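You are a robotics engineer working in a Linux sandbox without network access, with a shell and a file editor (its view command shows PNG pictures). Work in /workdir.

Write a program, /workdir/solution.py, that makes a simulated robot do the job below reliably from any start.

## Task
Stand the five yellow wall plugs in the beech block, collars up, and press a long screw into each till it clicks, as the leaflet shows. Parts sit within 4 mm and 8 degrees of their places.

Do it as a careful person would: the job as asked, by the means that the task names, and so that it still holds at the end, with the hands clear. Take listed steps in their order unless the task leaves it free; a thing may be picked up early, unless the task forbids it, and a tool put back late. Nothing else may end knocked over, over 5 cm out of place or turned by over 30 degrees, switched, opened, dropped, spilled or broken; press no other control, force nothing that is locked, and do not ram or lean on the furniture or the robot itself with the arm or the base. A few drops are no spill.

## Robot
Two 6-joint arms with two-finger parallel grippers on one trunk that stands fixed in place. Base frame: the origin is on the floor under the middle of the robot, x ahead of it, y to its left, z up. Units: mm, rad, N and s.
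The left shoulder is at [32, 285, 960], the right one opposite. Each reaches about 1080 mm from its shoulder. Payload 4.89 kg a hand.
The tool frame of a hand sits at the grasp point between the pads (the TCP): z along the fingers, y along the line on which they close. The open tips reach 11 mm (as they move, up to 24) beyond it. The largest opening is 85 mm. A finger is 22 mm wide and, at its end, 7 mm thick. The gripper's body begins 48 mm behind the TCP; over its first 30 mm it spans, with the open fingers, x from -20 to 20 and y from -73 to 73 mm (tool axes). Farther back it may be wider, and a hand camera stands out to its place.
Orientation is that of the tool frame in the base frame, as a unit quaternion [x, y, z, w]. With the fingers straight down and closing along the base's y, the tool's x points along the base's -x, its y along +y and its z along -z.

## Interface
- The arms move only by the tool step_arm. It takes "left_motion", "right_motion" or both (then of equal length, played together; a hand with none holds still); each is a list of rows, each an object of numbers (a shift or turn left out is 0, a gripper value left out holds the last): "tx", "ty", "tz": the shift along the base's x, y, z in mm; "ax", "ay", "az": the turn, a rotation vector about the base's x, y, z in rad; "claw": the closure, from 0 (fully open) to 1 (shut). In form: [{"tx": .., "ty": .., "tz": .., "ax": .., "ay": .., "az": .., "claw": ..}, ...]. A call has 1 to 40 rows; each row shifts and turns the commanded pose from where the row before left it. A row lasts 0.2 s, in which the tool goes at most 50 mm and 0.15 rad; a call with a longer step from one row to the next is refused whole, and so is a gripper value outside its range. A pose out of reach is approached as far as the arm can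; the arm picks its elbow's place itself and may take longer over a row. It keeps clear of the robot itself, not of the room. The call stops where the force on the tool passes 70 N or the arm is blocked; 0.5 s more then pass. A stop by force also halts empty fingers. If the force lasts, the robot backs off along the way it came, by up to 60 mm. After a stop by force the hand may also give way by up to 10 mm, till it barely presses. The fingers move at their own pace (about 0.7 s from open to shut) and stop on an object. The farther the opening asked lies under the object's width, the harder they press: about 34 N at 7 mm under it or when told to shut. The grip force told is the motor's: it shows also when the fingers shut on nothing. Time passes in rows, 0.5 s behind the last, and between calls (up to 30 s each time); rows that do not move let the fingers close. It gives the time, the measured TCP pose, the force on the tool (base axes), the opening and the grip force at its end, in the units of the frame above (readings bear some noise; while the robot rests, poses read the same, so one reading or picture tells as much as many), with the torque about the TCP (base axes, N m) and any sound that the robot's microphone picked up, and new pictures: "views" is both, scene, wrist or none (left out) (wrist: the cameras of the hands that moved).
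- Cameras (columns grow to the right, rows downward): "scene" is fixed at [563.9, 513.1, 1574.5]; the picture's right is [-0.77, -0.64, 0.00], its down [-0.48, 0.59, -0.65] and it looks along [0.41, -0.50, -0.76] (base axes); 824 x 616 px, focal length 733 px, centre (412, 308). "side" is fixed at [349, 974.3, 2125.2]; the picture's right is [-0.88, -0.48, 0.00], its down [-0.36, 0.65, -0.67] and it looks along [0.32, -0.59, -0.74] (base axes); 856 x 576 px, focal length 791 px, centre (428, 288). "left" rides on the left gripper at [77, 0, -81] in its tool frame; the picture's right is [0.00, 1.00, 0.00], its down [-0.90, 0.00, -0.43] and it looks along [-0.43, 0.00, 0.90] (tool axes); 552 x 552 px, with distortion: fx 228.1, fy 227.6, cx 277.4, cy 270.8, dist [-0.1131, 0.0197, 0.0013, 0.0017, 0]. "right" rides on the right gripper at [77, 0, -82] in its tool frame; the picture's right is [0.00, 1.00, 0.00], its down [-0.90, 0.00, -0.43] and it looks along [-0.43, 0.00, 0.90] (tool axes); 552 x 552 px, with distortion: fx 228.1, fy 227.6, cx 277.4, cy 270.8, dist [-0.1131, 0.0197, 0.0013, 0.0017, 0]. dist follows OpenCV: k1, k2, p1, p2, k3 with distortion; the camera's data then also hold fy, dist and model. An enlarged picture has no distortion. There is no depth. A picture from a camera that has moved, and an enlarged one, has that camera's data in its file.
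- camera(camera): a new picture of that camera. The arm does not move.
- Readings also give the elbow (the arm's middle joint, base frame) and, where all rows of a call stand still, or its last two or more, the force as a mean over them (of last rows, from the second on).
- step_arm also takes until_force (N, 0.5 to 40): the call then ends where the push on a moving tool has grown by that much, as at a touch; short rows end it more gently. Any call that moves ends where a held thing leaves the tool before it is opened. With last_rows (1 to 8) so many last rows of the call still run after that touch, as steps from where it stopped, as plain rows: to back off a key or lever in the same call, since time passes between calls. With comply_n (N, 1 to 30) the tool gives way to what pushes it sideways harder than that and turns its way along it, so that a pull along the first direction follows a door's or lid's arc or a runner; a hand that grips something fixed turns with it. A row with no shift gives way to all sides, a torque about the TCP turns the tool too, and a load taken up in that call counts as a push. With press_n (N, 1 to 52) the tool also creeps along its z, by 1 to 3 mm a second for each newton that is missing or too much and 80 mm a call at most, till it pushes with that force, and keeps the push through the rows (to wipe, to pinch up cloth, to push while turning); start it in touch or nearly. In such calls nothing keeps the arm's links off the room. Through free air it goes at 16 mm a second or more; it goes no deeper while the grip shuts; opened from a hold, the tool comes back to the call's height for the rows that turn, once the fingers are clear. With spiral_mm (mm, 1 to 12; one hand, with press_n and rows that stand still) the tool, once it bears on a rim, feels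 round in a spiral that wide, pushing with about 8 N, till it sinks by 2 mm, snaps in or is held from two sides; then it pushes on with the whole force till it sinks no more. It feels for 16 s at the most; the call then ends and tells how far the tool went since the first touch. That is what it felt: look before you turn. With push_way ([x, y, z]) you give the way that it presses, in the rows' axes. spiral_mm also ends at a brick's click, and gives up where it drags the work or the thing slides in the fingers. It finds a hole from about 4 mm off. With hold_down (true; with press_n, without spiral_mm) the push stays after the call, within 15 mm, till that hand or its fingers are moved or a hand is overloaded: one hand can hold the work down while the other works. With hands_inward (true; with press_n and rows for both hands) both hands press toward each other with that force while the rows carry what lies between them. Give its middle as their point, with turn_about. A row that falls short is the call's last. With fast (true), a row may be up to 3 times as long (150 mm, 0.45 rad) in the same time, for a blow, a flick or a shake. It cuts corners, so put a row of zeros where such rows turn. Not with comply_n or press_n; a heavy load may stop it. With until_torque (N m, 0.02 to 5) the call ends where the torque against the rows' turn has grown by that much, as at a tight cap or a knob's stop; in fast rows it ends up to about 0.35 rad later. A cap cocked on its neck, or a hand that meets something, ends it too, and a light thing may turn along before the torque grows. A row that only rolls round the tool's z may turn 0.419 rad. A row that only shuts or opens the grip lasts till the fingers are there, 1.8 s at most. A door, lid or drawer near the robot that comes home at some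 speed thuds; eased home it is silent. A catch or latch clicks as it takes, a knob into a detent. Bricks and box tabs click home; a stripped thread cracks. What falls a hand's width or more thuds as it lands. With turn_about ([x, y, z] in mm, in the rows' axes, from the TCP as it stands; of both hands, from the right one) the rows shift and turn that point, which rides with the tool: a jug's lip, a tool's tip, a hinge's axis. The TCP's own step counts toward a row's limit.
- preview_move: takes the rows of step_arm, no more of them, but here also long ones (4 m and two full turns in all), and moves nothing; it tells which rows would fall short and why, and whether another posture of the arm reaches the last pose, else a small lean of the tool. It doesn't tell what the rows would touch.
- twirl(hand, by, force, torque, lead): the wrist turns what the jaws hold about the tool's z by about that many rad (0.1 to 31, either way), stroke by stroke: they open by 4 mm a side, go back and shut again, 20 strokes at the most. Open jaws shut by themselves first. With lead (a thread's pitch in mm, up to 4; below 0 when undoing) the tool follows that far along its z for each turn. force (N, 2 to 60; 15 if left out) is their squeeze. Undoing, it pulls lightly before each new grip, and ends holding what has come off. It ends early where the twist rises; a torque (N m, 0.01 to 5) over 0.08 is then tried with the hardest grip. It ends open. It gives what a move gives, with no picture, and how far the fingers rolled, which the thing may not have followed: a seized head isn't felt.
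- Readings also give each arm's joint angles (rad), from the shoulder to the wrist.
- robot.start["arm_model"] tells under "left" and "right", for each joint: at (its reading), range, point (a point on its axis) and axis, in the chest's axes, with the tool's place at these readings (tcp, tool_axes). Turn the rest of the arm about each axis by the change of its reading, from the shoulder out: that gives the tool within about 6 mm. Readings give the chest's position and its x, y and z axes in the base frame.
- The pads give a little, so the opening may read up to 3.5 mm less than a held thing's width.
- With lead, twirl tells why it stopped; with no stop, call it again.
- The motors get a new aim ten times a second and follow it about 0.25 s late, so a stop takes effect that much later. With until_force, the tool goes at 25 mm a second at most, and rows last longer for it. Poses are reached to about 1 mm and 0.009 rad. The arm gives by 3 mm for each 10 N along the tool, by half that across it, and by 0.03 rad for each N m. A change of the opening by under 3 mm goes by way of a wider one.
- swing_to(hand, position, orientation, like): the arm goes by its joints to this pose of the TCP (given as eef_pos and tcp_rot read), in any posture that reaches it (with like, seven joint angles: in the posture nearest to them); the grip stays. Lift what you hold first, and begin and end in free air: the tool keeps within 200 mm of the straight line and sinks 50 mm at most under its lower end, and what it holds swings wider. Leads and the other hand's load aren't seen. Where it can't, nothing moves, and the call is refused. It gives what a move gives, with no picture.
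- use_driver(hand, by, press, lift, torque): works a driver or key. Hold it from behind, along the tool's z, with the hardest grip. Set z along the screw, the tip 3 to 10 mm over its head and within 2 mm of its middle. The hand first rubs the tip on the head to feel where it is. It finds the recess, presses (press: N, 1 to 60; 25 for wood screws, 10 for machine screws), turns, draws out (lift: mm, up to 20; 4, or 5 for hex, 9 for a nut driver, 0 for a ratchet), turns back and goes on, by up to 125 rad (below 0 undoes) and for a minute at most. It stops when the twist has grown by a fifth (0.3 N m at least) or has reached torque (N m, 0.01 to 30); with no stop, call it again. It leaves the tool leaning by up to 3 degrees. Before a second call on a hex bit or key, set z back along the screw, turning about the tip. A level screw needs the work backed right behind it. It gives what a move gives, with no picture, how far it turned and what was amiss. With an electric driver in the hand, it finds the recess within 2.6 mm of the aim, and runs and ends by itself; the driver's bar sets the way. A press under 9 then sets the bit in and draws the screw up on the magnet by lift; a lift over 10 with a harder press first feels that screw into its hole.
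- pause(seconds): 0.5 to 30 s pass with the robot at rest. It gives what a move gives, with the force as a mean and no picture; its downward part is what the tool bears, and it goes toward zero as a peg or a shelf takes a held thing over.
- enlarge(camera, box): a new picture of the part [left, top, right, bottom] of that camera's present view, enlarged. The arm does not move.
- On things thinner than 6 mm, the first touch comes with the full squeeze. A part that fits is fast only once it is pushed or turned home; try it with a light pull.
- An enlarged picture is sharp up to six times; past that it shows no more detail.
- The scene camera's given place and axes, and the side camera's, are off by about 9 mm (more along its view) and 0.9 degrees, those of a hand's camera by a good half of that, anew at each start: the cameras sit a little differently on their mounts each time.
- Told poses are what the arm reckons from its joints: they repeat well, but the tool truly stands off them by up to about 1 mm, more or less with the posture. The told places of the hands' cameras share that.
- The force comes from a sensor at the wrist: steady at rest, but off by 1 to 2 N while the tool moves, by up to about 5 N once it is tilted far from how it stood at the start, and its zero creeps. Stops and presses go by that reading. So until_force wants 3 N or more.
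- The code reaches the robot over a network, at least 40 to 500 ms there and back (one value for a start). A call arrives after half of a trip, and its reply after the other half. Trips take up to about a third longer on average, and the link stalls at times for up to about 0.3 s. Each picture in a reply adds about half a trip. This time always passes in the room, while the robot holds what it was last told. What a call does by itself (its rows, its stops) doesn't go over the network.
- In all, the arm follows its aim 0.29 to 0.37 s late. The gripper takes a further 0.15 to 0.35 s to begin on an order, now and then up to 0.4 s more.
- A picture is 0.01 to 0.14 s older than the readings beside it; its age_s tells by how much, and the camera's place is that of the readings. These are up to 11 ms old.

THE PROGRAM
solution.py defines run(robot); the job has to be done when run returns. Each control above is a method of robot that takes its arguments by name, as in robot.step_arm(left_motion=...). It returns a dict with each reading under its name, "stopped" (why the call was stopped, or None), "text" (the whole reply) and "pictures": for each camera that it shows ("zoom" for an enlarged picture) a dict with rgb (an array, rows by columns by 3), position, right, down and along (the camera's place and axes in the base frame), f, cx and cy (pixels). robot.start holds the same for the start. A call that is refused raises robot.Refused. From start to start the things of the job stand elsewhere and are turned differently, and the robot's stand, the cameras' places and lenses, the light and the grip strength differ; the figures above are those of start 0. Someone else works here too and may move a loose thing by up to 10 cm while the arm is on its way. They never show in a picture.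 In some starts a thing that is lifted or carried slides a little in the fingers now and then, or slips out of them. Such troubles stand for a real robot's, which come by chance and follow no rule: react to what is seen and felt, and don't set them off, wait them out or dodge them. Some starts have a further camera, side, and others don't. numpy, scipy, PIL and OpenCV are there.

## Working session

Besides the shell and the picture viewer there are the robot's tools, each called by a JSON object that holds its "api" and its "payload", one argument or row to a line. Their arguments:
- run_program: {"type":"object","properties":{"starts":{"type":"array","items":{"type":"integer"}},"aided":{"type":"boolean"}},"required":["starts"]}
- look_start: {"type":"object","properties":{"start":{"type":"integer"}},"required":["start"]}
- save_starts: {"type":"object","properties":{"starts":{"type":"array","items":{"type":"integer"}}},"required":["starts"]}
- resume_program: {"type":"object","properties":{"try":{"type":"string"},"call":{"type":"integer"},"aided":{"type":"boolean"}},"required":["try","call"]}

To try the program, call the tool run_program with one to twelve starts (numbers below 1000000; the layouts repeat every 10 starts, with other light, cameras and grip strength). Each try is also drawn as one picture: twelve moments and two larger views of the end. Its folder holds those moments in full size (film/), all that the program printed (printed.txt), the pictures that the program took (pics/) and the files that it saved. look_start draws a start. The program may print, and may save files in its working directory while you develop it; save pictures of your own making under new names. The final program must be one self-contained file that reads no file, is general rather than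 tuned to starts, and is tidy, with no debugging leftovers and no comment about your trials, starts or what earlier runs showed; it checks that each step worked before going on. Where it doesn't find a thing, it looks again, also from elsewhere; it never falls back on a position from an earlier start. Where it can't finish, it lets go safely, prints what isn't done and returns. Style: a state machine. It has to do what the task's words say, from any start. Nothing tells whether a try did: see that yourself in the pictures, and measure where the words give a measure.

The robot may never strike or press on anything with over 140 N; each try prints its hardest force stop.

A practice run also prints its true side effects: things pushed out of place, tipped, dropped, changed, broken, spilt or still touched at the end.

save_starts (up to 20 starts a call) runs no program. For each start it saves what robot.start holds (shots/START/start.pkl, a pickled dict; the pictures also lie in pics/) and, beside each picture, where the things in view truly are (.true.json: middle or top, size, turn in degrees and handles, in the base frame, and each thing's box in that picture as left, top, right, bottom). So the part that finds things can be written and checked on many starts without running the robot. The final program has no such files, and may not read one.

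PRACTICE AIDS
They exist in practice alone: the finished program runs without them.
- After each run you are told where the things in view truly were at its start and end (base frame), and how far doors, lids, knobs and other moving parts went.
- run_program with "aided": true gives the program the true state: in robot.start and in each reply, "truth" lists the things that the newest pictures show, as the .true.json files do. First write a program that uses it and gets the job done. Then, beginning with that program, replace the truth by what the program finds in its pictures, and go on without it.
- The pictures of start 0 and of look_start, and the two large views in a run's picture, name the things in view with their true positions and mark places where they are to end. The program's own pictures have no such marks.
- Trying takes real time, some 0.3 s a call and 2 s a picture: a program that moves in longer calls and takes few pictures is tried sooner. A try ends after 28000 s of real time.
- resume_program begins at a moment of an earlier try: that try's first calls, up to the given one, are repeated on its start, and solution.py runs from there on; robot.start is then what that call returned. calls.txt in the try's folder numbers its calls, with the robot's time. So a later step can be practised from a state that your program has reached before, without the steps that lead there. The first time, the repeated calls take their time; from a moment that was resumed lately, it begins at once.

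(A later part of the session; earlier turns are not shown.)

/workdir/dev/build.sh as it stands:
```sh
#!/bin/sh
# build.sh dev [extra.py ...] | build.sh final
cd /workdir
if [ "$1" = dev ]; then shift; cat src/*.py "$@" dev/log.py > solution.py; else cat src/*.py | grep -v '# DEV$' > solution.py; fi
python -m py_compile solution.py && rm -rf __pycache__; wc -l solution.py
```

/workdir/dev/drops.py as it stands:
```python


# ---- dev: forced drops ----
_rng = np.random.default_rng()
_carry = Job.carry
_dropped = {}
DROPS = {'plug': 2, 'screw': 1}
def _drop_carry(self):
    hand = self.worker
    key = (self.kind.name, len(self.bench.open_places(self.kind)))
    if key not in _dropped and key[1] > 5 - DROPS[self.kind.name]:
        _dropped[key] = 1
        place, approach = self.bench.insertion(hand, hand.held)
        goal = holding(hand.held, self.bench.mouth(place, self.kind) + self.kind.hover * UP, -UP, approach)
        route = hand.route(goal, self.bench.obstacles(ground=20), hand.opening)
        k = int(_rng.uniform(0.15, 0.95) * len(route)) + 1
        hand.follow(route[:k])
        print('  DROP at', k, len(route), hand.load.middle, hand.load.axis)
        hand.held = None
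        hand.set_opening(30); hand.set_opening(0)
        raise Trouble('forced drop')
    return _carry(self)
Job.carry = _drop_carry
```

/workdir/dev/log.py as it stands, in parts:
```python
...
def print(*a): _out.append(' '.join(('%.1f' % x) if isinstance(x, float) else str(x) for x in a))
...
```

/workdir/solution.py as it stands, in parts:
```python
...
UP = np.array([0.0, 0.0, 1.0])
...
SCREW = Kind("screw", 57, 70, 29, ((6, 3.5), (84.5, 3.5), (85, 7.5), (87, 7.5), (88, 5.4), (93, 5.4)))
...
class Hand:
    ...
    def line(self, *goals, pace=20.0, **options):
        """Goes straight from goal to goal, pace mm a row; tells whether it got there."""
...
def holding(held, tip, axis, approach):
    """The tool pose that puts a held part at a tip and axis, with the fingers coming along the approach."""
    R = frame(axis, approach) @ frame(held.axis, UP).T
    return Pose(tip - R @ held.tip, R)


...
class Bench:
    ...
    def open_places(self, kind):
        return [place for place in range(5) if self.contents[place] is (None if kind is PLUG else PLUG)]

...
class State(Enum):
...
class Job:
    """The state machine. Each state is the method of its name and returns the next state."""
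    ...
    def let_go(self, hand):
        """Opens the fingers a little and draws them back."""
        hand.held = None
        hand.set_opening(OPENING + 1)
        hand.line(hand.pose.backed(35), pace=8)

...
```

{"api": "run_program", "payload": {
  "starts": [130,131,132,133,134,135,136,137,138,139,141,147]
}}

```text
start 130: the program ran to its end; ended at 572 s after 239 calls; force stops 0; side effects: none; picture: runs/015_start130/film.png
truly, at the start (base frame, mm): beech plug block middle [803.0, 31.0, 769.0], turned 140.0 degrees; yellow wall plug middle [870.0, 268.0, 759.0], turned -4.0 degrees; yellow wall plug middle [908.0, 266.0, 759.0], turned -4.0 degrees; yellow wall plug middle [946.0, 264.0, 759.0], turned -4.0 degrees; yellow wall plug middle [984.0, 263.0, 759.0], turned -4.0 degrees; yellow wall plug middle [1022.0, 261.0, 759.0], turned -4.0 degrees; long frame screw middle [929.0, -187.0, 793.0], turned -97.0 degrees; long frame screw middle [924.0, -225.0, 793.0], turned -74.0 degrees; long frame screw middle [921.0, -264.0, 793.0], turned -51.0 degrees; long frame screw middle [916.0, -304.0, 793.0], turned -28.0 degrees; long frame screw middle [910.0, -344.0, 793.0], turned -5.0 degrees
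truly, at the end (base frame, mm): beech plug block middle [803.0, 31.0, 769.0], turned 140.0 degrees; yellow wall plug middle [880.0, -34.0, 796.0], turned -7.0 degrees; yellow wall plug middle [842.0, -1.0, 796.0], turned -6.0 degrees; yellow wall plug middle [803.0, 31.0, 796.0], turned -20.0 degrees; yellow wall plug middle [765.0, 63.0, 796.0], turned -26.0 degrees; yellow wall plug middle [726.0, 95.0, 796.0], turned -31.0 degrees; long frame screw middle [726.0, 94.0, 854.0], turned -99.0 degrees; long frame screw middle [765.0, 63.0, 854.0], turned -70.0 degrees; long frame screw middle [803.0, 31.0, 854.0], turned -50.0 degrees; long frame screw middle [842.0, -1.0, 854.0], turned -24.0 degrees; long frame screw middle [880.0, -34.0, 854.0], turned 15.0 degrees
Done: five plugs stand in the block, each with its screw pressed home.

start 131: the program ran to its end; ended at 631 s after 241 calls; force stops 0; side effects: none; picture: runs/015_start131/film.png
truly, at the start (base frame, mm): beech plug block middle [815.0, 102.0, 769.0], turned -145.0 degrees; yellow wall plug middle [869.0, 360.0, 759.0], turned -1.0 degrees; yellow wall plug middle [907.0, 360.0, 759.0], turned -1.0 degrees; yellow wall plug middle [945.0, 360.0, 759.0], turned -1.0 degrees; yellow wall plug middle [983.0, 360.0, 759.0], turned -1.0 degrees; yellow wall plug middle [1021.0, 360.0, 759.0], turned -1.0 degrees; long frame screw middle [894.0, -98.0, 793.0], turned -97.0 degrees; long frame screw middle [888.0, -136.0, 793.0], turned -74.0 degrees; long frame screw middle [885.0, -175.0, 793.0], turned -51.0 degrees; long frame screw middle [880.0, -215.0, 793.0], turned -28.0 degrees; long frame screw middle [873.0, -255.0, 793.0], turned -5.0 degrees; brown screw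 stand middle [884.0, -176.0, 758.0], turned -97.0 degrees; blue shorts middle [982.0, -409.0, 772.0], its own corners (two of the hem, then the upper outer ends) [[946.0, -448.0, 741.0], [1062.0, -422.0, 741.0], [1016.0, -374.0, 744.0], [984.0, -351.0, 741.0]], the middle of its top edge [1011.0, -305.0, 760.0], 23% lying open
truly, at the end (base frame, mm): beech plug block middle [815.0, 102.0, 769.0], turned -145.0 degrees; yellow wall plug middle [896.0, 160.0, 796.0], turned 8.0 degrees; yellow wall plug middle [855.0, 131.0, 796.0], turned -2.0 degrees; yellow wall plug middle [815.0, 102.0, 796.0], turned -5.0 degrees; yellow wall plug middle [774.0, 73.0, 796.0], turned -18.0 degrees; yellow wall plug middle [733.0, 44.0, 796.0], turned -30.0 degrees; long frame screw middle [732.0, 43.0, 854.0], turned -82.0 degrees; long frame screw middle [774.0, 73.0, 854.0], turned -105.0 degrees; long frame screw middle [815.0, 102.0, 854.0], turned -24.0 degrees; long frame screw middle [855.0, 131.0, 854.0], turned -13.0 degrees; long frame screw middle [896.0, 160.0, 854.0], turned 11.0 degrees
Done: five plugs stand in the block, each with its screw pressed home.

start 132: the program ran to its end; ended at 637 s after 253 calls; force stops 0; side effects: none; picture: runs/015_start132/film.png
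truly, at the start (base frame, mm): beech plug block middle [843.0, 137.0, 769.0], turned -5.0 degrees; yellow wall plug middle [868.0, 365.0, 759.0], turned 6.0 degrees; yellow wall plug middle [906.0, 370.0, 759.0], turned 6.0 degrees; yellow wall plug middle [943.0, 374.0, 759.0], turned 6.0 degrees; yellow wall plug middle [981.0, 379.0, 759.0], turned 6.0 degrees; yellow wall plug middle [1019.0, 384.0, 759.0], turned 6.0 degrees; long frame screw middle [907.0, -89.0, 793.0], turned -100.0 degrees; long frame screw middle [900.0, -127.0, 793.0], turned -77.0 degrees; long frame screw middle [895.0, -166.0, 793.0], turned -54.0 degrees; long frame screw middle [888.0, -205.0, 793.0], turned -31.0 degrees; long frame screw middle [879.0, -245.0, 793.0], turned -8.0 degrees
truly, at the end (base frame, mm): beech plug block middle [843.0, 137.0, 769.0], turned -5.0 degrees; yellow wall plug middle [943.0, 128.0, 796.0], turned -16.0 degrees; yellow wall plug middle [893.0, 133.0, 796.0], turned -18.0 degrees; yellow wall plug middle [843.0, 138.0, 796.0], turned -28.0 degrees; yellow wall plug middle [793.0, 142.0, 796.0], turned -23.0 degrees; yellow wall plug middle [743.0, 147.0, 796.0], turned -19.0 degrees; long frame screw middle [743.0, 147.0, 854.0], turned -80.0 degrees; long frame screw middle [793.0, 142.0, 854.0], turned -105.0 degrees; long frame screw middle [842.0, 138.0, 854.0], turned -18.0 degrees; long frame screw middle [893.0, 133.0, 854.0], turned -5.0 degrees; long frame screw middle [943.0, 128.0, 854.0], turned 15.0 degrees
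Done: five plugs stand in the block, each with its screw pressed home.

start 133: the program ran to its end; ended at 603 s after 239 calls; force stops 0; side effects: none; picture: runs/015_start133/film.png
truly, at the start (base frame, mm): beech plug block middle [770.0, -3.0, 769.0], turned 92.0 degrees; yellow wall plug middle [868.0, 314.0, 759.0], turned 0.0 degrees; yellow wall plug middle [906.0, 314.0, 759.0], turned 0.0 degrees; yellow wall plug middle [944.0, 315.0, 759.0], turned 0.0 degrees; yellow wall plug middle [982.0, 316.0, 759.0], turned 0.0 degrees; yellow wall plug middle [1020.0, 316.0, 759.0], turned 0.0 degrees; long frame screw middle [924.0, -132.0, 793.0], turned -96.0 degrees; long frame screw middle [920.0, -170.0, 793.0], turned -73.0 degrees; long frame screw middle [918.0, -209.0, 793.0], turned -50.0 degrees; long frame screw middle [914.0, -249.0, 793.0], turned -27.0 degrees; long frame screw middle [908.0, -289.0, 793.0], turned -4.0 degrees; brown screw stand middle [917.0, -210.0, 758.0], turned -96.0 degrees
truly, at the end (base frame, mm): beech plug block middle [770.0, -3.0, 769.0], turned 92.0 degrees; yellow wall plug middle [774.0, -102.0, 796.0], turned -19.0 degrees; yellow wall plug middle [772.0, -52.0, 796.0], turned -15.0 degrees; yellow wall plug middle [770.0, -2.0, 796.0], turned -16.0 degrees; yellow wall plug middle [769.0, 48.0, 796.0], turned -30.0 degrees; yellow wall plug middle [766.0, 97.0, 796.0], turned -26.0 degrees; long frame screw middle [774.0, -103.0, 854.0], turned -97.0 degrees; long frame screw middle [772.0, -52.0, 854.0], turned -122.0 degrees; long frame screw middle [770.0, -3.0, 854.0], turned -21.0 degrees; long frame screw middle [768.0, 48.0, 854.0], turned 16.0 degrees; long frame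 screw middle [766.0, 97.0, 854.0], turned 18.0 degrees
Done: five plugs stand in the block, each with its screw pressed home.

start 134: the program ran to its end; ended at 583 s after 240 calls; force stops 0; side effects: none; picture: runs/015_start134/film.png
truly, at the start (base frame, mm): beech plug block middle [890.0, 67.0, 769.0], turned 151.0 degrees; yellow wall plug middle [869.0, 310.0, 759.0], turned -1.0 degrees; yellow wall plug middle [907.0, 310.0, 759.0], turned -1.0 degrees; yellow wall plug middle [945.0, 310.0, 759.0], turned -1.0 degrees; yellow wall plug middle [983.0, 310.0, 759.0], turned -1.0 degrees; yellow wall plug middle [1021.0, 310.0, 759.0], turned -1.0 degrees; long frame screw middle [849.0, -137.0, 793.0], turned -75.0 degrees; long frame screw middle [858.0, -175.0, 793.0], turned -52.0 degrees; long frame screw middle [870.0, -212.0, 793.0], turned -29.0 degrees; long frame screw middle [881.0, -251.0, 793.0], turned -6.0 degrees; long frame screw middle [889.0, -290.0, 793.0], turned 17.0 degrees; brown screw stand middle [870.0, -213.0, 758.0], turned -75.0 degrees
truly, at the end (base frame, mm): beech plug block middle [890.0, 67.0, 769.0], turned 151.0 degrees; yellow wall plug middle [978.0, 19.0, 796.0], turned -39.0 degrees; yellow wall plug middle [935.0, 43.0, 796.0], turned 6.0 degrees; yellow wall plug middle [891.0, 67.0, 796.0], turned 9.0 degrees; yellow wall plug middle [847.0, 91.0, 796.0], turned -26.0 degrees; yellow wall plug middle [803.0, 115.0, 796.0], turned -21.0 degrees; long frame screw middle [803.0, 115.0, 854.0], turned -69.0 degrees; long frame screw middle [847.0, 91.0, 854.0], turned -41.0 degrees; long frame screw middle [891.0, 67.0, 854.0], turned -29.0 degrees; long frame screw middle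 [935.0, 43.0, 854.0], turned 0.0 degrees; long frame screw middle [978.0, 19.0, 854.0], turned 24.0 degrees
Done: five plugs stand in the block, each with its screw pressed home.

start 135: the program ran to its end; ended at 586 s after 240 calls; force stops 0; side effects: none; picture: runs/015_start135/film.png
truly, at the start (base frame, mm): beech plug block middle [858.0, 62.0, 769.0], turned 163.0 degrees; yellow wall plug middle [879.0, 293.0, 759.0], turned -2.0 degrees; yellow wall plug middle [917.0, 292.0, 759.0], turned -2.0 degrees; yellow wall plug middle [955.0, 292.0, 759.0], turned -2.0 degrees; yellow wall plug middle [993.0, 291.0, 759.0], turned -2.0 degrees; yellow wall plug middle [1031.0, 291.0, 759.0], turned -2.0 degrees; long frame screw middle [917.0, -179.0, 793.0], turned -86.0 degrees; long frame screw middle [919.0, -218.0, 793.0], turned -63.0 degrees; long frame screw middle [924.0, -257.0, 793.0], turned -40.0 degrees; long frame screw middle [927.0, -297.0, 793.0], turned -17.0 degrees; long frame screw middle [928.0, -337.0, 793.0], turned 6.0 degrees; grey plug tray middle [955.0, 292.0, 749.0], turned -91.0 degrees
truly, at the end (base frame, mm): beech plug block middle [858.0, 62.0, 769.0], turned 163.0 degrees; yellow wall plug middle [953.0, 32.0, 796.0], turned -33.0 degrees; yellow wall plug middle [906.0, 47.0, 796.0], turned 22.0 degrees; yellow wall plug middle [858.0, 62.0, 796.0], turned 17.0 degrees; yellow wall plug middle [810.0, 77.0, 796.0], turned -20.0 degrees; yellow wall plug middle [763.0, 92.0, 796.0], turned -26.0 degrees; long frame screw middle [762.0, 91.0, 854.0], turned -78.0 degrees; long frame screw middle [810.0, 77.0, 854.0], turned -35.0 degrees; long frame screw middle [858.0, 62.0, 854.0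], turned -24.0 degrees; long frame screw middle [906.0, 47.0, 854.0], turned 5.0 degrees; long frame screw middle [953.0, 32.0, 854.0], turned 25.0 degrees
Done: five plugs stand in the block, each with its screw pressed home.

start 136: the program ran to its end; ended at 585 s after 246 calls; force stops 0; side effects: none; picture: runs/015_start136/film.png
truly, at the start (base frame, mm): beech plug block middle [839.0, 93.0, 769.0], turned -47.0 degrees; yellow wall plug middle [867.0, 363.0, 759.0], turned -5.0 degrees; yellow wall plug middle [905.0, 360.0, 759.0], turned -5.0 degrees; yellow wall plug middle [942.0, 358.0, 759.0], turned -5.0 degrees; yellow wall plug middle [980.0, 355.0, 759.0], turned -5.0 degrees; yellow wall plug middle [1018.0, 353.0, 759.0], turned -5.0 degrees; long frame screw middle [907.0, -79.0, 793.0], turned -99.0 degrees; long frame screw middle [900.0, -117.0, 793.0], turned -76.0 degrees; long frame screw middle [896.0, -156.0, 793.0], turned -53.0 degrees; long frame screw middle [890.0, -196.0, 793.0], turned -30.0 degrees; long frame screw middle [881.0, -235.0, 793.0], turned -7.0 degrees
truly, at the end (base frame, mm): beech plug block middle [839.0, 93.0, 769.0], turned -47.0 degrees; yellow wall plug middle [908.0, 19.0, 796.0], turned -8.0 degrees; yellow wall plug middle [874.0, 56.0, 796.0], turned -6.0 degrees; yellow wall plug middle [839.0, 93.0, 796.0], turned -3.0 degrees; yellow wall plug middle [805.0, 130.0, 796.0], turned -3.0 degrees; yellow wall plug middle [772.0, 166.0, 796.0], turned -20.0 degrees; long frame screw middle [772.0, 166.0, 854.0], turned -69.0 degrees; long frame screw middle [805.0, 130.0, 854.0], turned -135.0 degrees; long frame screw middle [839.0, 93.0, 854.0], turned -113.0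 degrees; long frame screw middle [874.0, 56.0, 854.0], turned -47.0 degrees; long frame screw middle [908.0, 19.0, 854.0], turned 14.0 degrees
Done: five plugs stand in the block, each with its screw pressed home.

start 137: the program ran to its end; ended at 619 s after 240 calls; force stops 0; side effects: none; picture: runs/015_start137/film.png
truly, at the start (base frame, mm): beech plug block middle [807.0, -38.0, 769.0], turned 168.0 degrees; yellow wall plug middle [877.0, 272.0, 759.0], turned -1.0 degrees; yellow wall plug middle [915.0, 272.0, 759.0], turned -1.0 degrees; yellow wall plug middle [953.0, 272.0, 759.0], turned -1.0 degrees; yellow wall plug middle [991.0, 272.0, 759.0], turned -1.0 degrees; yellow wall plug middle [1029.0, 271.0, 759.0], turned -1.0 degrees; long frame screw middle [906.0, -189.0, 793.0], turned -96.0 degrees; long frame screw middle [902.0, -227.0, 793.0], turned -73.0 degrees; long frame screw middle [900.0, -266.0, 793.0], turned -50.0 degrees; long frame screw middle [896.0, -306.0, 793.0], turned -27.0 degrees; long frame screw middle [890.0, -346.0, 793.0], turned -4.0 degrees; brown screw stand middle [899.0, -267.0, 758.0], turned -96.0 degrees
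truly, at the end (base frame, mm): beech plug block middle [807.0, -38.0, 769.0], turned 168.0 degrees; yellow wall plug middle [906.0, -58.0, 796.0], turned -29.0 degrees; yellow wall plug middle [857.0, -48.0, 796.0], turned -25.0 degrees; yellow wall plug middle [808.0, -38.0, 796.0], turned -29.0 degrees; yellow wall plug middle [759.0, -28.0, 796.0], turned -35.0 degrees; yellow wall plug middle [710.0, -18.0, 796.0], turned -39.0 degrees; long frame screw middle [710.0, -18.0, 854.0], turned -80.0 degrees; long frame screw middle [759.0, -28.0, 854.0], turned -51.0 degrees; long frame screw middle [808.0, -38.0, 854.0], turned -32.0 degrees; long frame screw middle [857.0, -48.0, 854.0], turned -3.0 degrees; long frame screw middle [906.0, -58.0, 854.0], turned 15.0 degrees
Done: five plugs stand in the block, each with its screw pressed home.

start 138: the program ran to its end; ended at 580 s after 241 calls; force stops 0; side effects: none; picture: runs/015_start138/film.png
truly, at the start (base frame, mm): beech plug block middle [863.0, 61.0, 769.0], turned 176.0 degrees; yellow wall plug middle [866.0, 285.0, 759.0], turned 2.0 degrees; yellow wall plug middle [904.0, 287.0, 759.0], turned 2.0 degrees; yellow wall plug middle [942.0, 289.0, 759.0], turned 2.0 degrees; yellow wall plug middle [980.0, 291.0, 759.0], turned 2.0 degrees; yellow wall plug middle [1018.0, 293.0, 759.0], turned 2.0 degrees; long frame screw middle [907.0, -177.0, 793.0], turned -83.0 degrees; long frame screw middle [911.0, -216.0, 793.0], turned -60.0 degrees; long frame screw middle [917.0, -254.0, 793.0], turned -37.0 degrees; long frame screw middle [922.0, -294.0, 793.0], turned -14.0 degrees; long frame screw middle [925.0, -334.0, 793.0], turned 9.0 degrees; brown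 screw stand middle [917.0, -255.0, 758.0], turned -83.0 degrees
truly, at the end (base frame, mm): beech plug block middle [863.0, 61.0, 769.0], turned 176.0 degrees; yellow wall plug middle [962.0, 55.0, 796.0], turned -15.0 degrees; yellow wall plug middle [913.0, 58.0, 796.0], turned -16.0 degrees; yellow wall plug middle [863.0, 61.0, 796.0], turned -22.0 degrees; yellow wall plug middle [812.0, 64.0, 796.0], turned -22.0 degrees; yellow wall plug middle [763.0, 68.0, 796.0], turned -30.0 degrees; long frame screw middle [763.0, 67.0, 854.0], turned -64.0 degrees; long frame screw middle [812.0, 64.0, 854.0], turned -35.0 degrees; long frame screw middle [863.0, 61.0, 854.0], turned -23.0 degrees; long frame screw middle [913.0, 58.0, 854.0], turned 7.0 degrees; long frame screw middle [962.0, 55.0, 854.0], turned 30.0 degrees
Done: five plugs stand in the block, each with its screw pressed home.

start 139: the program ran to its end; ended at 571 s after 241 calls; force stops 0; side effects: none; picture: runs/015_start139/film.png
truly, at the start (base frame, mm): beech plug block middle [890.0, 81.0, 769.0], turned -6.0 degrees; yellow wall plug middle [869.0, 310.0, 759.0], turned -1.0 degrees; yellow wall plug middle [907.0, 310.0, 759.0], turned -1.0 degrees; yellow wall plug middle [945.0, 310.0, 759.0], turned -1.0 degrees; yellow wall plug middle [983.0, 310.0, 759.0], turned -1.0 degrees; yellow wall plug middle [1021.0, 310.0, 759.0], turned -1.0 degrees; long frame screw middle [846.0, -135.0, 793.0], turned -91.0 degrees; long frame screw middle [844.0, -174.0, 793.0], turned -68.0 degrees; long frame screw middle [846.0, -213.0, 793.0], turned -45.0 degrees; long frame screw middle [845.0, -253.0, 793.0], turned -22.0 degrees; long frame screw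 middle [843.0, -293.0, 793.0], turned 1.0 degrees
truly, at the end (base frame, mm): beech plug block middle [890.0, 81.0, 769.0], turned -6.0 degrees; yellow wall plug middle [990.0, 70.0, 796.0], turned -20.0 degrees; yellow wall plug middle [940.0, 76.0, 796.0], turned -21.0 degrees; yellow wall plug middle [891.0, 82.0, 796.0], turned -22.0 degrees; yellow wall plug middle [841.0, 87.0, 796.0], turned -29.0 degrees; yellow wall plug middle [791.0, 93.0, 796.0], turned -25.0 degrees; long frame screw middle [791.0, 92.0, 854.0], turned -77.0 degrees; long frame screw middle [841.0, 87.0, 854.0], turned -45.0 degrees; long frame screw middle [891.0, 82.0, 854.0], turned -23.0 degrees; long frame screw middle [940.0, 76.0, 854.0], turned 0.0 degrees; long frame screw middle [990.0, 70.0, 854.0], turned 23.0 degrees
Done: five plugs stand in the block, each with its screw pressed home.

start 141: the program ran to its end; ended at 570 s after 241 calls; force stops 0; side effects: none; picture: runs/015_start141/film.png
truly, at the start (base frame, mm): beech plug block middle [815.0, 102.0, 769.0], turned -145.0 degrees; yellow wall plug middle [869.0, 360.0, 759.0], turned -1.0 degrees; yellow wall plug middle [907.0, 360.0, 759.0], turned -1.0 degrees; yellow wall plug middle [945.0, 360.0, 759.0], turned -1.0 degrees; yellow wall plug middle [983.0, 360.0, 759.0], turned -1.0 degrees; yellow wall plug middle [1021.0, 360.0, 759.0], turned -1.0 degrees; long frame screw middle [894.0, -98.0, 793.0], turned -97.0 degrees; long frame screw middle [888.0, -136.0, 793.0], turned -74.0 degrees; long frame screw middle [885.0, -175.0, 793.0], turned -51.0 degrees; long frame screw middle [880.0, -215.0, 793.0], turned -28.0 degrees; long frame screw middle [873.0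, -255.0, 793.0], turned -5.0 degrees; brown screw stand middle [884.0, -176.0, 758.0], turned -97.0 degrees; grey plug tray middle [946.0, 360.0, 749.0], turned -90.0 degrees
truly, at the end (base frame, mm): beech plug block middle [815.0, 102.0, 769.0], turned -145.0 degrees; yellow wall plug middle [897.0, 160.0, 796.0], turned 8.0 degrees; yellow wall plug middle [856.0, 131.0, 796.0], turned -1.0 degrees; yellow wall plug middle [815.0, 102.0, 796.0], turned -1.0 degrees; yellow wall plug middle [774.0, 73.0, 796.0], turned -17.0 degrees; yellow wall plug middle [733.0, 45.0, 796.0], turned -31.0 degrees; long frame screw middle [733.0, 45.0, 854.0], turned -84.0 degrees; long frame screw middle [774.0, 73.0, 854.0], turned -105.0 degrees; long frame screw middle [815.0, 102.0, 854.0], turned -27.0 degrees; long frame screw middle [856.0, 131.0, 854.0], turned -13.0 degrees; long frame screw middle [897.0, 160.0, 854.0], turned 12.0 degrees
Done: five plugs stand in the block, each with its screw pressed home.

start 147: the program ran to its end; ended at 560 s after 240 calls; force stops 0; side effects: none; picture: runs/015_start147/film.png
truly, at the start (base frame, mm): beech plug block middle [807.0, -38.0, 769.0], turned 168.0 degrees; yellow wall plug middle [877.0, 272.0, 759.0], turned -1.0 degrees; yellow wall plug middle [915.0, 272.0, 759.0], turned -1.0 degrees; yellow wall plug middle [953.0, 272.0, 759.0], turned -1.0 degrees; yellow wall plug middle [991.0, 272.0, 759.0], turned -1.0 degrees; yellow wall plug middle [1029.0, 271.0, 759.0], turned -1.0 degrees; long frame screw middle [906.0, -189.0, 793.0], turned -96.0 degrees; long frame screw middle [902.0, -227.0, 793.0], turned -73.0 degrees; long frame screw middle [900.0, -266.0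, 793.0], turned -50.0 degrees; long frame screw middle [896.0, -306.0, 793.0], turned -27.0 degrees; long frame screw middle [890.0, -346.0, 793.0], turned -4.0 degrees
truly, at the end (base frame, mm): beech plug block middle [807.0, -38.0, 769.0], turned 168.0 degrees; yellow wall plug middle [906.0, -57.0, 796.0], turned -22.0 degrees; yellow wall plug middle [857.0, -48.0, 796.0], turned -25.0 degrees; yellow wall plug middle [808.0, -38.0, 796.0], turned -41.0 degrees; yellow wall plug middle [758.0, -28.0, 796.0], turned -33.0 degrees; yellow wall plug middle [709.0, -18.0, 796.0], turned -40.0 degrees; long frame screw middle [710.0, -18.0, 854.0], turned -81.0 degrees; long frame screw middle [758.0, -28.0, 854.0], turned -51.0 degrees; long frame screw middle [808.0, -38.0, 854.0], turned -32.0 degrees; long frame screw middle [857.0, -48.0, 854.0], turned -4.0 degrees; long frame screw middle [906.0, -58.0, 854.0], turned 16.0 degrees
Done: five plugs stand in the block, each with its screw pressed home.
```

```bash
cd /workdir; for s in 132 136; do echo "== $s"; grep -v "align\|lying\|heard=snap\|^PICK" runs/015_start$s/out.txt | cut -c1-150; done; grep -c "" solution.py; tail -3 solution.py
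```

```text
== 132
FIND_BLOCK n=0 t=0.0
  block [855.4 137.2 799.7] 175.3 [None, None, None, None, None]
CALIBRATE n=3 t=7.0
   [28] heard=None stop=stopped in row 10 (left hand): the force on the tool changed
  block [842.7 138.6 798.6] 174.7 [None, None, None, None, None]
FIND_PARTS n=29 t=83.4
  parts [867.6 364.8 759.6][-1 10  0] [905.5 369.7 759.6][-1 10  0] [943.4 374.7 759.6][-1 10  0] [980.9 379.1 759.6][-1 10  0] [1018.6  383.6  759.6]
  sunk 25.8 [-0.2  0.2 -0.1] False
  verify [-0.1 -0.6  0. ]
  sunk 26.2 [ 0.1  0.  -0.3] False
  verify [-0.6 -0.9  0. ]
  sunk 25.1 [-0.2 -0.4 -0.2] False
  verify [-0.8 -1.2  0. ]
  sunk 26.3 [ 0.1 -0.4  0.5] False
  verify [-0.4 -0.7  0. ]
  sunk 26.3 [0.9 0.4 0.9] False
  verify [-0.5 -0.4  0. ]
INSPECT n=136 t=340.7
  block [842.7 138.6 798.6] 174.7 ['p', 'p', 'p', 'p', 'p']
FIND_PARTS n=143 t=361.8
  parts [ 877.5 -243.4  793.1][  0   0 -10] [ 888.7 -203.9  793.1][  0   0 -10] [ 895.7 -165.   793.1][  0   0 -10] [ 898.4 -126.4  793.1][  0   0 -10
  sunk 32.0 [-1.6  0.5 16.8] True
  verify [ 0.5 -0.9  0. ]
  sunk 28.0 [0.6 0.1 3.2] True
  verify [ 1.3 -0.4  0. ]
  sunk 28.9 [ 0.1 -0.3  2.1] True
  verify [ 0.4 -0.9  0. ]
  sunk 28.5 [ 0.5 -0.1  4.4] True
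  verify [ 0.9 -0.4  0. ]
  sunk 28.4 [-0.4 -0.4  2.9] True
  verify [0.8 0.8 0. ]
INSPECT n=245 t=606.2
  block [842.7 138.6 798.6] 174.7 ['s', 's', 's', 's', 's']
FINISH n=252 t=628.6
Done: five plugs stand in the block, each with its screw pressed home.
== 136
FIND_BLOCK n=0 t=0.0
  block [838.7  92.3 803.6] 132.8 [None, None, None, None, None]
CALIBRATE n=3 t=7.3
   [28] heard=None stop=stopped in row 11 (left hand): the force on the tool changed
  block [839.5  92.  798. ] 132.9 [None, None, None, None, None]
FIND_PARTS n=29 t=80.6
  parts [866.6 362.6 759. ][ 1 10  0] [905.1 360.1 759. ][ 1 10  0] [943.2 357.6 759. ][ 1 10  0] [981.3 355.2 759. ][ 1 10  0] [1018.6  352.3  759. ]
  sunk 26.1 [ 0.  -0.3 -0.1] False
  verify [-1.1 -1.1  0. ]
  sunk 25.4 [ 0.1  0.4 -0.3] False
  verify [-1.1 -1.1  0. ]
  sunk 25.7 [-0.1 -0.8 -0.4] False
  verify [-1.2 -0.5  0. ]
  sunk 25.6 [-0.7 -0.4 -0.3] False
  verify [-0.9 -1.3  0. ]
  sunk 25.9 [ 0.2  0.1 -0.3] False
  verify [-1.  -0.8  0. ]
INSPECT n=129 t=305.9
  block [839.5  92.  798. ] 132.9 ['p', 'p', 'p', 'p', 'p']
FIND_PARTS n=136 t=325.8
  parts [ 879.1 -235.3  792.5][  0   0 -10] [ 889.8 -195.6  792.5][  0   0 -10] [ 896.2 -156.4  792.5][  0   0 -10] [ 898.3 -118.   792.5][  0   0 -10
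  sunk 30.2 [-0.4 -0.2  3.4] True
  verify [-0.6  1.   0. ]
  sunk 31.5 [-0.3 -0.1 22.6] True
  verify [1.  2.1 0. ]
  sunk 28.2 [-0.3 -0.1  1.9] True
  verify [0.6 1.9 0. ]
  sunk 28.0 [-0.6  1.4  2. ] True
  verify [-0.2  2.1  0. ]
  sunk 29.2 [-0.5  0.4  0.7] True
  verify [0.1 1.5 0. ]
INSPECT n=238 t=555.7
  block [839.5  92.  798. ] 132.9 ['s', 's', 's', 's', 's']
FINISH n=245 t=576.6
Done: five plugs stand in the block, each with its screw pressed home.
1556
        _pk.dump(dict(start=st, log=rec.log, benches=rec.benches), open('log.pkl', 'wb'))
        import builtins; builtins.print(*[l for l in _out if l.startswith(('Setback', 'Done', 'Not done'))][-6:], sep=' | ')
MOST_SETBACKS = 14
```

```bash
cd /workdir; python - <<'E'
import re,glob,numpy as np
al=[];st=[];vf=[]
for p in sorted(glob.glob('runs/01[45]_*/out.txt')):
    t=open(p).read()
    c=[float(x) for x in re.findall(r' c (-?[\d.]+)',t)]
    print(p.split('/')[1], 'aligns',len(c),'min c %.2f'%min(c), 'stops',t.count('stop at'),'verifyNone',t.count('verify None'),'clicks',len(re.findall(r'sunk.*True',t)),'inspects',t.count('INSPECT'))
E
```

```text
014_start20 aligns 20 min c 0.58 stops 0 verifyNone 0 clicks 5 inspects 2
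014_start21 aligns 20 min c 0.53 stops 0 verifyNone 0 clicks 5 inspects 3
014_start22 aligns 20 min c 0.57 stops 0 verifyNone 0 clicks 5 inspects 2
014_start23 aligns 20 min c 0.62 stops 0 verifyNone 0 clicks 5 inspects 2
014_start24 aligns 20 min c 0.59 stops 0 verifyNone 0 clicks 5 inspects 2
014_start25 aligns 20 min c 0.65 stops 0 verifyNone 0 clicks 5 inspects 2
014_start26 aligns 20 min c 0.57 stops 0 verifyNone 0 clicks 5 inspects 2
014_start27 aligns 20 min c 0.58 stops 0 verifyNone 0 clicks 5 inspects 2
014_start28 aligns 20 min c 0.58 stops 0 verifyNone 0 clicks 5 inspects 3
014_start29 aligns 20 min c 0.56 stops 0 verifyNone 0 clicks 5 inspects 2
015_start130 aligns 20 min c 0.61 stops 0 verifyNone 0 clicks 5 inspects 2
015_start131 aligns 20 min c 0.61 stops 0 verifyNone 0 clicks 5 inspects 2
015_start132 aligns 20 min c 0.59 stops 0 verifyNone 0 clicks 5 inspects 2
015_start133 aligns 20 min c 0.60 stops 0 verifyNone 0 clicks 5 inspects 2
015_start134 aligns 20 min c 0.60 stops 0 verifyNone 0 clicks 5 inspects 2
015_start135 aligns 20 min c 0.57 stops 0 verifyNone 0 clicks 5 inspects 2
015_start136 aligns 20 min c 0.59 stops 0 verifyNone 0 clicks 5 inspects 2
015_start137 aligns 20 min c 0.58 stops 0 verifyNone 0 clicks 5 inspects 2
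015_start138 aligns 20 min c 0.57 stops 0 verifyNone 0 clicks 5 inspects 2
015_start139 aligns 20 min c 0.60 stops 0 verifyNone 0 clicks 5 inspects 2
015_start141 aligns 20 min c 0.58 stops 0 verifyNone 0 clicks 5 inspects 2
015_start147 aligns 20 min c 0.58 stops 0 verifyNone 0 clicks 5 inspects 2
```

```bash
cd /workdir; sed -i "s/^DROPS = .*/DROPS = {'plug': 1, 'screw': 1}/" dev/drops.py; cat > dev/noclick.py <<'E'


# ---- dev: one screw is left short of its click ----
_insert3 = Job.insert
_short = {}
def _short_insert(self):
    hand = self.worker
    if self.kind is SCREW and not _short and len(self.bench.open_places(SCREW)) == 3:
        _short[1] = 1; hand.clicked = False
        d = np.random.default_rng().uniform(8, 18)
        hand.line(holding(hand.held, self.mouth - d * UP, -UP, self.approach), pace=2, until_force=7)
        print('  SHORT', d, hand.clicked)
        self.let_go(hand)
        return State.VERIFY
    return _insert3(self)
Job.insert = _short_insert
E
dev/build.sh dev dev/drops.py dev/noclick.py
```

```text
1595 solution.py
```

{"api": "run_program", "payload": {
  "starts": [0,1,2,3,4,5,6,7],
  "aided": true
}}

```text
start 0: the program ran to its end; ended at 1486 s after 535 calls; force stops 1, the hardest at 70 N; side effects: none; picture: runs/016_start0/film.png
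truly, at the start (base frame, mm): beech plug block middle [803.0, 31.0, 769.0], turned 140.0 degrees; yellow wall plug middle [870.0, 268.0, 759.0], turned -4.0 degrees; yellow wall plug middle [908.0, 266.0, 759.0], turned -4.0 degrees; yellow wall plug middle [946.0, 264.0, 759.0], turned -4.0 degrees; yellow wall plug middle [984.0, 263.0, 759.0], turned -4.0 degrees; yellow wall plug middle [1022.0, 261.0, 759.0], turned -4.0 degrees; long frame screw middle [929.0, -187.0, 793.0], turned -97.0 degrees; long frame screw middle [924.0, -225.0, 793.0], turned -74.0 degrees; long frame screw middle [921.0, -264.0, 793.0], turned -51.0 degrees; long frame screw middle [916.0, -304.0, 793.0], turned -28.0 degrees; long frame screw middle [910.0, -344.0, 793.0], turned -5.0 degrees
truly, at the end (base frame, mm): beech plug block middle [803.0, 31.0, 769.0], turned 140.0 degrees; yellow wall plug middle [726.0, 95.0, 796.0], turned -170.0 degrees; yellow wall plug middle [880.0, -33.0, 796.0], turned -6.0 degrees; yellow wall plug middle [842.0, -1.0, 796.0], turned -6.0 degrees; yellow wall plug middle [804.0, 31.0, 796.0], turned -29.0 degrees; yellow wall plug middle [765.0, 63.0, 796.0], turned -32.0 degrees; long frame screw middle [803.0, 31.0, 854.0], turned -98.0 degrees; long frame screw middle [797.0, -307.0, 745.0], turned 30.0 degrees; long frame screw middle [842.0, -1.0, 854.0], turned -43.0 degrees; long frame screw middle [880.0, -33.0, 854.0], turned -10.0 degrees; long frame screw middle [765.0, 62.0, 854.0], turned -144.0 degrees
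Setback: the right hand was stopped on its way | Setback: the right arm was blocked | Setback: the right arm was blocked | Setback: the right arm was blocked | Setback: the screw needs a new grip | Not done: 0 of the plugs and 1 of the screws are not in place.

start 1: the program ran to its end; ended at 1320 s after 447 calls; force stops 0; side effects: none; picture: runs/016_start1/film.png
truly, at the start (base frame, mm): beech plug block middle [815.0, 102.0, 769.0], turned -145.0 degrees; yellow wall plug middle [869.0, 360.0, 759.0], turned -1.0 degrees; yellow wall plug middle [907.0, 360.0, 759.0], turned -1.0 degrees; yellow wall plug middle [945.0, 360.0, 759.0], turned -1.0 degrees; yellow wall plug middle [983.0, 360.0, 759.0], turned -1.0 degrees; yellow wall plug middle [1021.0, 360.0, 759.0], turned -1.0 degrees; long frame screw middle [894.0, -98.0, 793.0], turned -97.0 degrees; long frame screw middle [888.0, -136.0, 793.0], turned -74.0 degrees; long frame screw middle [885.0, -175.0, 793.0], turned -51.0 degrees; long frame screw middle [880.0, -215.0, 793.0], turned -28.0 degrees; long frame screw middle [873.0, -255.0, 793.0], turned -5.0 degrees
truly, at the end (base frame, mm): beech plug block middle [815.0, 102.0, 769.0], turned -145.0 degrees; yellow wall plug middle [700.0, 450.0, 746.0], turned -35.0 degrees; yellow wall plug middle [896.0, 160.0, 796.0], turned 1.0 degrees; yellow wall plug middle [856.0, 131.0, 796.0], turned -3.0 degrees; yellow wall plug middle [815.0, 103.0, 796.0], turned -18.0 degrees; yellow wall plug middle [774.0, 73.0, 796.0], turned -24.0 degrees; long frame screw middle [894.0, -98.0, 793.0], turned -97.0 degrees; long frame screw middle [888.0, -136.0, 793.0], turned -74.0 degrees; long frame screw middle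 [885.0, -175.0, 793.0], turned -51.0 degrees; long frame screw middle [880.0, -215.0, 793.0], turned -28.0 degrees; long frame screw middle [873.0, -255.0, 793.0], turned -5.0 degrees
Setback: the plug needs a new grip | Setback: the plug needs a new grip | Setback: the plug needs a new grip | Setback: the plug needs a new grip | Setback: the plug needs a new grip | Not done: 1 of the plugs and 5 of the screws are not in place.

start 2: the program ran to its end; ended at 1239 s after 446 calls; force stops 0; side effects: none; picture: runs/016_start2/film.png
truly, at the start (base frame, mm): beech plug block middle [843.0, 137.0, 769.0], turned -5.0 degrees; yellow wall plug middle [868.0, 365.0, 759.0], turned 6.0 degrees; yellow wall plug middle [906.0, 370.0, 759.0], turned 6.0 degrees; yellow wall plug middle [943.0, 374.0, 759.0], turned 6.0 degrees; yellow wall plug middle [981.0, 379.0, 759.0], turned 6.0 degrees; yellow wall plug middle [1019.0, 384.0, 759.0], turned 6.0 degrees; long frame screw middle [907.0, -89.0, 793.0], turned -100.0 degrees; long frame screw middle [900.0, -127.0, 793.0], turned -77.0 degrees; long frame screw middle [895.0, -166.0, 793.0], turned -54.0 degrees; long frame screw middle [888.0, -205.0, 793.0], turned -31.0 degrees; long frame screw middle [879.0, -245.0, 793.0], turned -8.0 degrees; brown screw stand middle [894.0, -167.0, 758.0], turned -100.0 degrees; blue shorts middle [982.0, -409.0, 772.0], its own corners (two of the hem, then the upper outer ends) [[946.0, -448.0, 741.0], [1062.0, -422.0, 741.0], [1016.0, -374.0, 744.0], [984.0, -351.0, 741.0]], the middle of its top edge [1011.0, -305.0, 760.0], 23% lying open; grey plug tray middle [944.0, 374.0, 749.0], turned -83.0 degrees
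truly, at the end (base frame, mm): beech plug block middle [843.0, 137.0, 769.0], turned -5.0 degrees; yellow wall plug middle [743.0, 147.0, 796.0], turned 4.0 degrees; yellow wall plug middle [942.0, 128.0, 796.0], turned -20.0 degrees; yellow wall plug middle [893.0, 133.0, 796.0], turned -17.0 degrees; yellow wall plug middle [843.0, 138.0, 796.0], turned -41.0 degrees; yellow wall plug middle [793.0, 142.0, 796.0], turned -21.0 degrees; long frame screw middle [793.0, 142.0, 854.0], turned -81.0 degrees; long frame screw middle [843.0, 138.0, 854.0], turned -106.0 degrees; long frame screw middle [893.0, 132.0, 854.0], turned -84.0 degrees; long frame screw middle [942.0, 128.0, 854.0], turned -52.0 degrees; long frame screw middle [743.0, 147.0, 854.0], turned 92.0 degrees
Setback: the plug needs a new grip | Setback: forced drop | Setback: place 3 does not look right | Setback: the screw left the fingers | Setback: the screw needs a new grip | Done: five plugs stand in the block, each with its screw pressed home.

start 3: the program ran to its end; ended at 1032 s after 395 calls; force stops 0; side effects: none; picture: runs/016_start3/film.png
truly, at the start (base frame, mm): beech plug block middle [770.0, -3.0, 769.0], turned 92.0 degrees; yellow wall plug middle [868.0, 314.0, 759.0], turned 0.0 degrees; yellow wall plug middle [906.0, 314.0, 759.0], turned 0.0 degrees; yellow wall plug middle [944.0, 315.0, 759.0], turned 0.0 degrees; yellow wall plug middle [982.0, 316.0, 759.0], turned 0.0 degrees; yellow wall plug middle [1020.0, 316.0, 759.0], turned 0.0 degrees; long frame screw middle [924.0, -132.0, 793.0], turned -96.0 degrees; long frame screw middle [920.0, -170.0, 793.0], turned -73.0 degrees; long frame screw middle [918.0, -209.0, 793.0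], turned -50.0 degrees; long frame screw middle [914.0, -249.0, 793.0], turned -27.0 degrees; long frame screw middle [908.0, -289.0, 793.0], turned -4.0 degrees; grey plug tray middle [944.0, 315.0, 749.0], turned -89.0 degrees
truly, at the end (base frame, mm): beech plug block middle [770.0, -3.0, 769.0], turned 92.0 degrees; yellow wall plug middle [766.0, 98.0, 796.0], turned -92.0 degrees; yellow wall plug middle [774.0, -102.0, 796.0], turned -26.0 degrees; yellow wall plug middle [772.0, -53.0, 796.0], turned -28.0 degrees; yellow wall plug middle [770.0, -3.0, 796.0], turned -38.0 degrees; yellow wall plug middle [768.0, 48.0, 796.0], turned -17.0 degrees; long frame screw middle [772.0, -53.0, 854.0], turned -98.0 degrees; long frame screw middle [770.0, -3.0, 854.0], turned -101.0 degrees; long frame screw middle [768.0, 47.0, 854.0], turned -18.0 degrees; long frame screw middle [766.0, 98.0, 854.0], turned 7.0 degrees; long frame screw middle [774.0, -102.0, 854.0], turned 155.0 degrees
Setback: forced drop | Setback: the plug needs a new grip | Setback: forced drop | Setback: place 3 does not look right | Setback: the screw needs a new grip | Done: five plugs stand in the block, each with its screw pressed home.

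start 4: the program ran to its end; ended at 1162 s after 446 calls; force stops 0; side effects: none; picture: runs/016_start4/film.png
truly, at the start (base frame, mm): beech plug block middle [890.0, 67.0, 769.0], turned 151.0 degrees; yellow wall plug middle [869.0, 310.0, 759.0], turned -1.0 degrees; yellow wall plug middle [907.0, 310.0, 759.0], turned -1.0 degrees; yellow wall plug middle [945.0, 310.0, 759.0], turned -1.0 degrees; yellow wall plug middle [983.0, 310.0, 759.0], turned -1.0 degrees; yellow wall plug middle [1021.0, 310.0, 759.0], turned -1.0 degrees; long frame screw middle [849.0, -137.0, 793.0], turned -75.0 degrees; long frame screw middle [858.0, -175.0, 793.0], turned -52.0 degrees; long frame screw middle [870.0, -212.0, 793.0], turned -29.0 degrees; long frame screw middle [881.0, -251.0, 793.0], turned -6.0 degrees; long frame screw middle [889.0, -290.0, 793.0], turned 17.0 degrees; brown screw stand middle [870.0, -213.0, 758.0], turned -75.0 degrees; blue shorts middle [982.0, -459.0, 772.0], its own corners (two of the hem, then the upper outer ends) [[946.0, -498.0, 741.0], [1062.0, -472.0, 741.0], [1016.0, -424.0, 744.0], [984.0, -401.0, 741.0]], the middle of its top edge [1011.0, -355.0, 760.0], 23% lying open
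truly, at the end (base frame, mm): beech plug block middle [890.0, 67.0, 769.0], turned 151.0 degrees; yellow wall plug middle [700.0, 299.0, 746.0], turned -44.0 degrees; yellow wall plug middle [978.0, 20.0, 796.0], turned -35.0 degrees; yellow wall plug middle [934.0, 43.0, 796.0], turned 4.0 degrees; yellow wall plug middle [890.0, 67.0, 796.0], turned -15.0 degrees; yellow wall plug middle [846.0, 91.0, 796.0], turned -22.0 degrees; long frame screw middle [849.0, -137.0, 793.0], turned -75.0 degrees; long frame screw middle [858.0, -175.0, 793.0], turned -52.0 degrees; long frame screw middle [870.0, -212.0, 793.0], turned -29.0 degrees; long frame screw middle [881.0, -251.0, 793.0], turned -6.0 degrees; long frame screw middle [889.0, -290.0, 793.0], turned 17.0 degrees
Setback: the plug needs a new grip | Setback: the plug needs a new grip | Setback: the plug needs a new grip | Setback: the plug needs a new grip | Setback: the plug needs a new grip | Not done: 1 of the plugs and 5 of the screws are not in place.

start 5: the program ran to its end; ended at 1298 s after 444 calls; force stops 0; side effects: none; picture: runs/016_start5/film.png
truly, at the start (base frame, mm): beech plug block middle [858.0, 62.0, 769.0], turned 163.0 degrees; yellow wall plug middle [879.0, 293.0, 759.0], turned -2.0 degrees; yellow wall plug middle [917.0, 292.0, 759.0], turned -2.0 degrees; yellow wall plug middle [955.0, 292.0, 759.0], turned -2.0 degrees; yellow wall plug middle [993.0, 291.0, 759.0], turned -2.0 degrees; yellow wall plug middle [1031.0, 291.0, 759.0], turned -2.0 degrees; long frame screw middle [917.0, -179.0, 793.0], turned -86.0 degrees; long frame screw middle [919.0, -218.0, 793.0], turned -63.0 degrees; long frame screw middle [924.0, -257.0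, 793.0], turned -40.0 degrees; long frame screw middle [927.0, -297.0, 793.0], turned -17.0 degrees; long frame screw middle [928.0, -337.0, 793.0], turned 6.0 degrees
truly, at the end (base frame, mm): beech plug block middle [858.0, 62.0, 769.0], turned 163.0 degrees; yellow wall plug middle [759.0, 240.0, 746.0], turned 130.0 degrees; yellow wall plug middle [953.0, 32.0, 796.0], turned -28.0 degrees; yellow wall plug middle [905.0, 47.0, 796.0], turned 16.0 degrees; yellow wall plug middle [858.0, 62.0, 796.0], turned -50.0 degrees; yellow wall plug middle [810.0, 77.0, 796.0], turned -28.0 degrees; long frame screw middle [917.0, -179.0, 793.0], turned -86.0 degrees; long frame screw middle [919.0, -218.0, 793.0], turned -63.0 degrees; long frame screw middle [924.0, -257.0, 793.0], turned -40.0 degrees; long frame screw middle [927.0, -297.0, 793.0], turned -17.0 degrees; long frame screw middle [928.0, -337.0, 793.0], turned 6.0 degrees
Setback: the plug needs a new grip | Setback: the plug needs a new grip | Setback: the plug needs a new grip | Setback: the plug needs a new grip | Setback: the plug needs a new grip | Not done: 1 of the plugs and 5 of the screws are not in place.

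start 6: the program ran to its end; ended at 1323 s after 468 calls; force stops 0; side effects: none; picture: runs/016_start6/film.png
truly, at the start (base frame, mm): beech plug block middle [839.0, 93.0, 769.0], turned -47.0 degrees; yellow wall plug middle [867.0, 363.0, 759.0], turned -5.0 degrees; yellow wall plug middle [905.0, 360.0, 759.0], turned -5.0 degrees; yellow wall plug middle [942.0, 358.0, 759.0], turned -5.0 degrees; yellow wall plug middle [980.0, 355.0, 759.0], turned -5.0 degrees; yellow wall plug middle [1018.0, 353.0, 759.0], turned -5.0 degrees; long frame screw middle [907.0, -79.0, 793.0], turned -99.0 degrees; long frame screw middle [900.0, -117.0, 793.0], turned -76.0 degrees; long frame screw middle [896.0, -156.0, 793.0], turned -53.0 degrees; long frame screw middle [890.0, -196.0, 793.0], turned -30.0 degrees; long frame screw middle [881.0, -235.0, 793.0], turned -7.0 degrees; brown screw stand middle [895.0, -157.0, 758.0], turned -99.0 degrees
truly, at the end (base frame, mm): beech plug block middle [839.0, 93.0, 769.0], turned -47.0 degrees; yellow wall plug middle [700.0, 450.0, 746.0], turned 149.0 degrees; yellow wall plug middle [907.0, 19.0, 796.0], turned -6.0 degrees; yellow wall plug middle [873.0, 56.0, 796.0], turned -5.0 degrees; yellow wall plug middle [839.0, 93.0, 796.0], turned -13.0 degrees; yellow wall plug middle [806.0, 130.0, 796.0], turned -25.0 degrees; long frame screw middle [907.0, -79.0, 793.0], turned -99.0 degrees; long frame screw middle [900.0, -117.0, 793.0], turned -76.0 degrees; long frame screw middle [896.0, -156.0, 793.0], turned -53.0 degrees; long frame screw middle [890.0, -196.0, 793.0], turned -30.0 degrees; long frame screw middle [881.0, -235.0, 793.0], turned -7.0 degrees
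Setback: the plug needs a new grip | Setback: the plug needs a new grip | Setback: the plug needs a new grip | Setback: the plug needs a new grip | Setback: the plug needs a new grip | Not done: 1 of the plugs and 5 of the screws are not in place.

start 7: the program ran to its end; ended at 1058 s after 355 calls; force stops 0; side effects: none; picture: runs/016_start7/film.png
truly, at the start (base frame, mm): beech plug block middle [807.0, -38.0, 769.0], turned 168.0 degrees; yellow wall plug middle [877.0, 272.0, 759.0], turned -1.0 degrees; yellow wall plug middle [915.0, 272.0, 759.0], turned -1.0 degrees; yellow wall plug middle [953.0, 272.0, 759.0], turned -1.0 degrees; yellow wall plug middle [991.0, 272.0, 759.0], turned -1.0 degrees; yellow wall plug middle [1029.0, 271.0, 759.0], turned -1.0 degrees; long frame screw middle [906.0, -189.0, 793.0], turned -96.0 degrees; long frame screw middle [902.0, -227.0, 793.0], turned -73.0 degrees; long frame screw middle [900.0, -266.0, 793.0], turned -50.0 degrees; long frame screw middle [896.0, -306.0, 793.0], turned -27.0 degrees; long frame screw middle [890.0, -346.0, 793.0], turned -4.0 degrees; brown screw stand middle [899.0, -267.0, 758.0], turned -96.0 degrees; blue shorts middle [982.0, -509.0, 772.0], its own corners (two of the hem, then the upper outer ends) [[946.0, -548.0, 741.0], [1062.0, -522.0, 741.0], [1016.0, -474.0, 744.0], [984.0, -451.0, 741.0]], the middle of its top edge [1011.0, -405.0, 760.0], 23% lying open
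truly, at the end (base frame, mm): beech plug block middle [807.0, -38.0, 769.0], turned 168.0 degrees; yellow wall plug middle [1000.0, 10.0, 746.0], turned 84.0 degrees; yellow wall plug middle [905.0, -58.0, 796.0], turned -30.0 degrees; yellow wall plug middle [856.0, -48.0, 796.0], turned -32.0 degrees; yellow wall plug middle [808.0, -38.0, 796.0], turned -36.0 degrees; yellow wall plug middle [759.0, -28.0, 796.0], turned -39.0 degrees; long frame screw middle [907.0, -186.0, 792.0], turned -96.0 degrees; long frame screw middle [758.0, -28.0, 854.0], turned -51.0 degrees; long frame screw middle [808.0, -38.0, 854.0], turned -32.0 degrees; long frame screw middle [856.0, -48.0, 854.0], turned -9.0 degrees; long frame screw middle [905.0, -58.0, 854.0], turned 15.0 degrees
Setback: the fingers did not get the plug | Setback: the fingers did not get the plug | Setback: the fingers did not get the plug | Setback: no plug is within reach | Setback: place 4 does not look right | Not done: 1 of the plugs and 1 of the screws are not in place.
```

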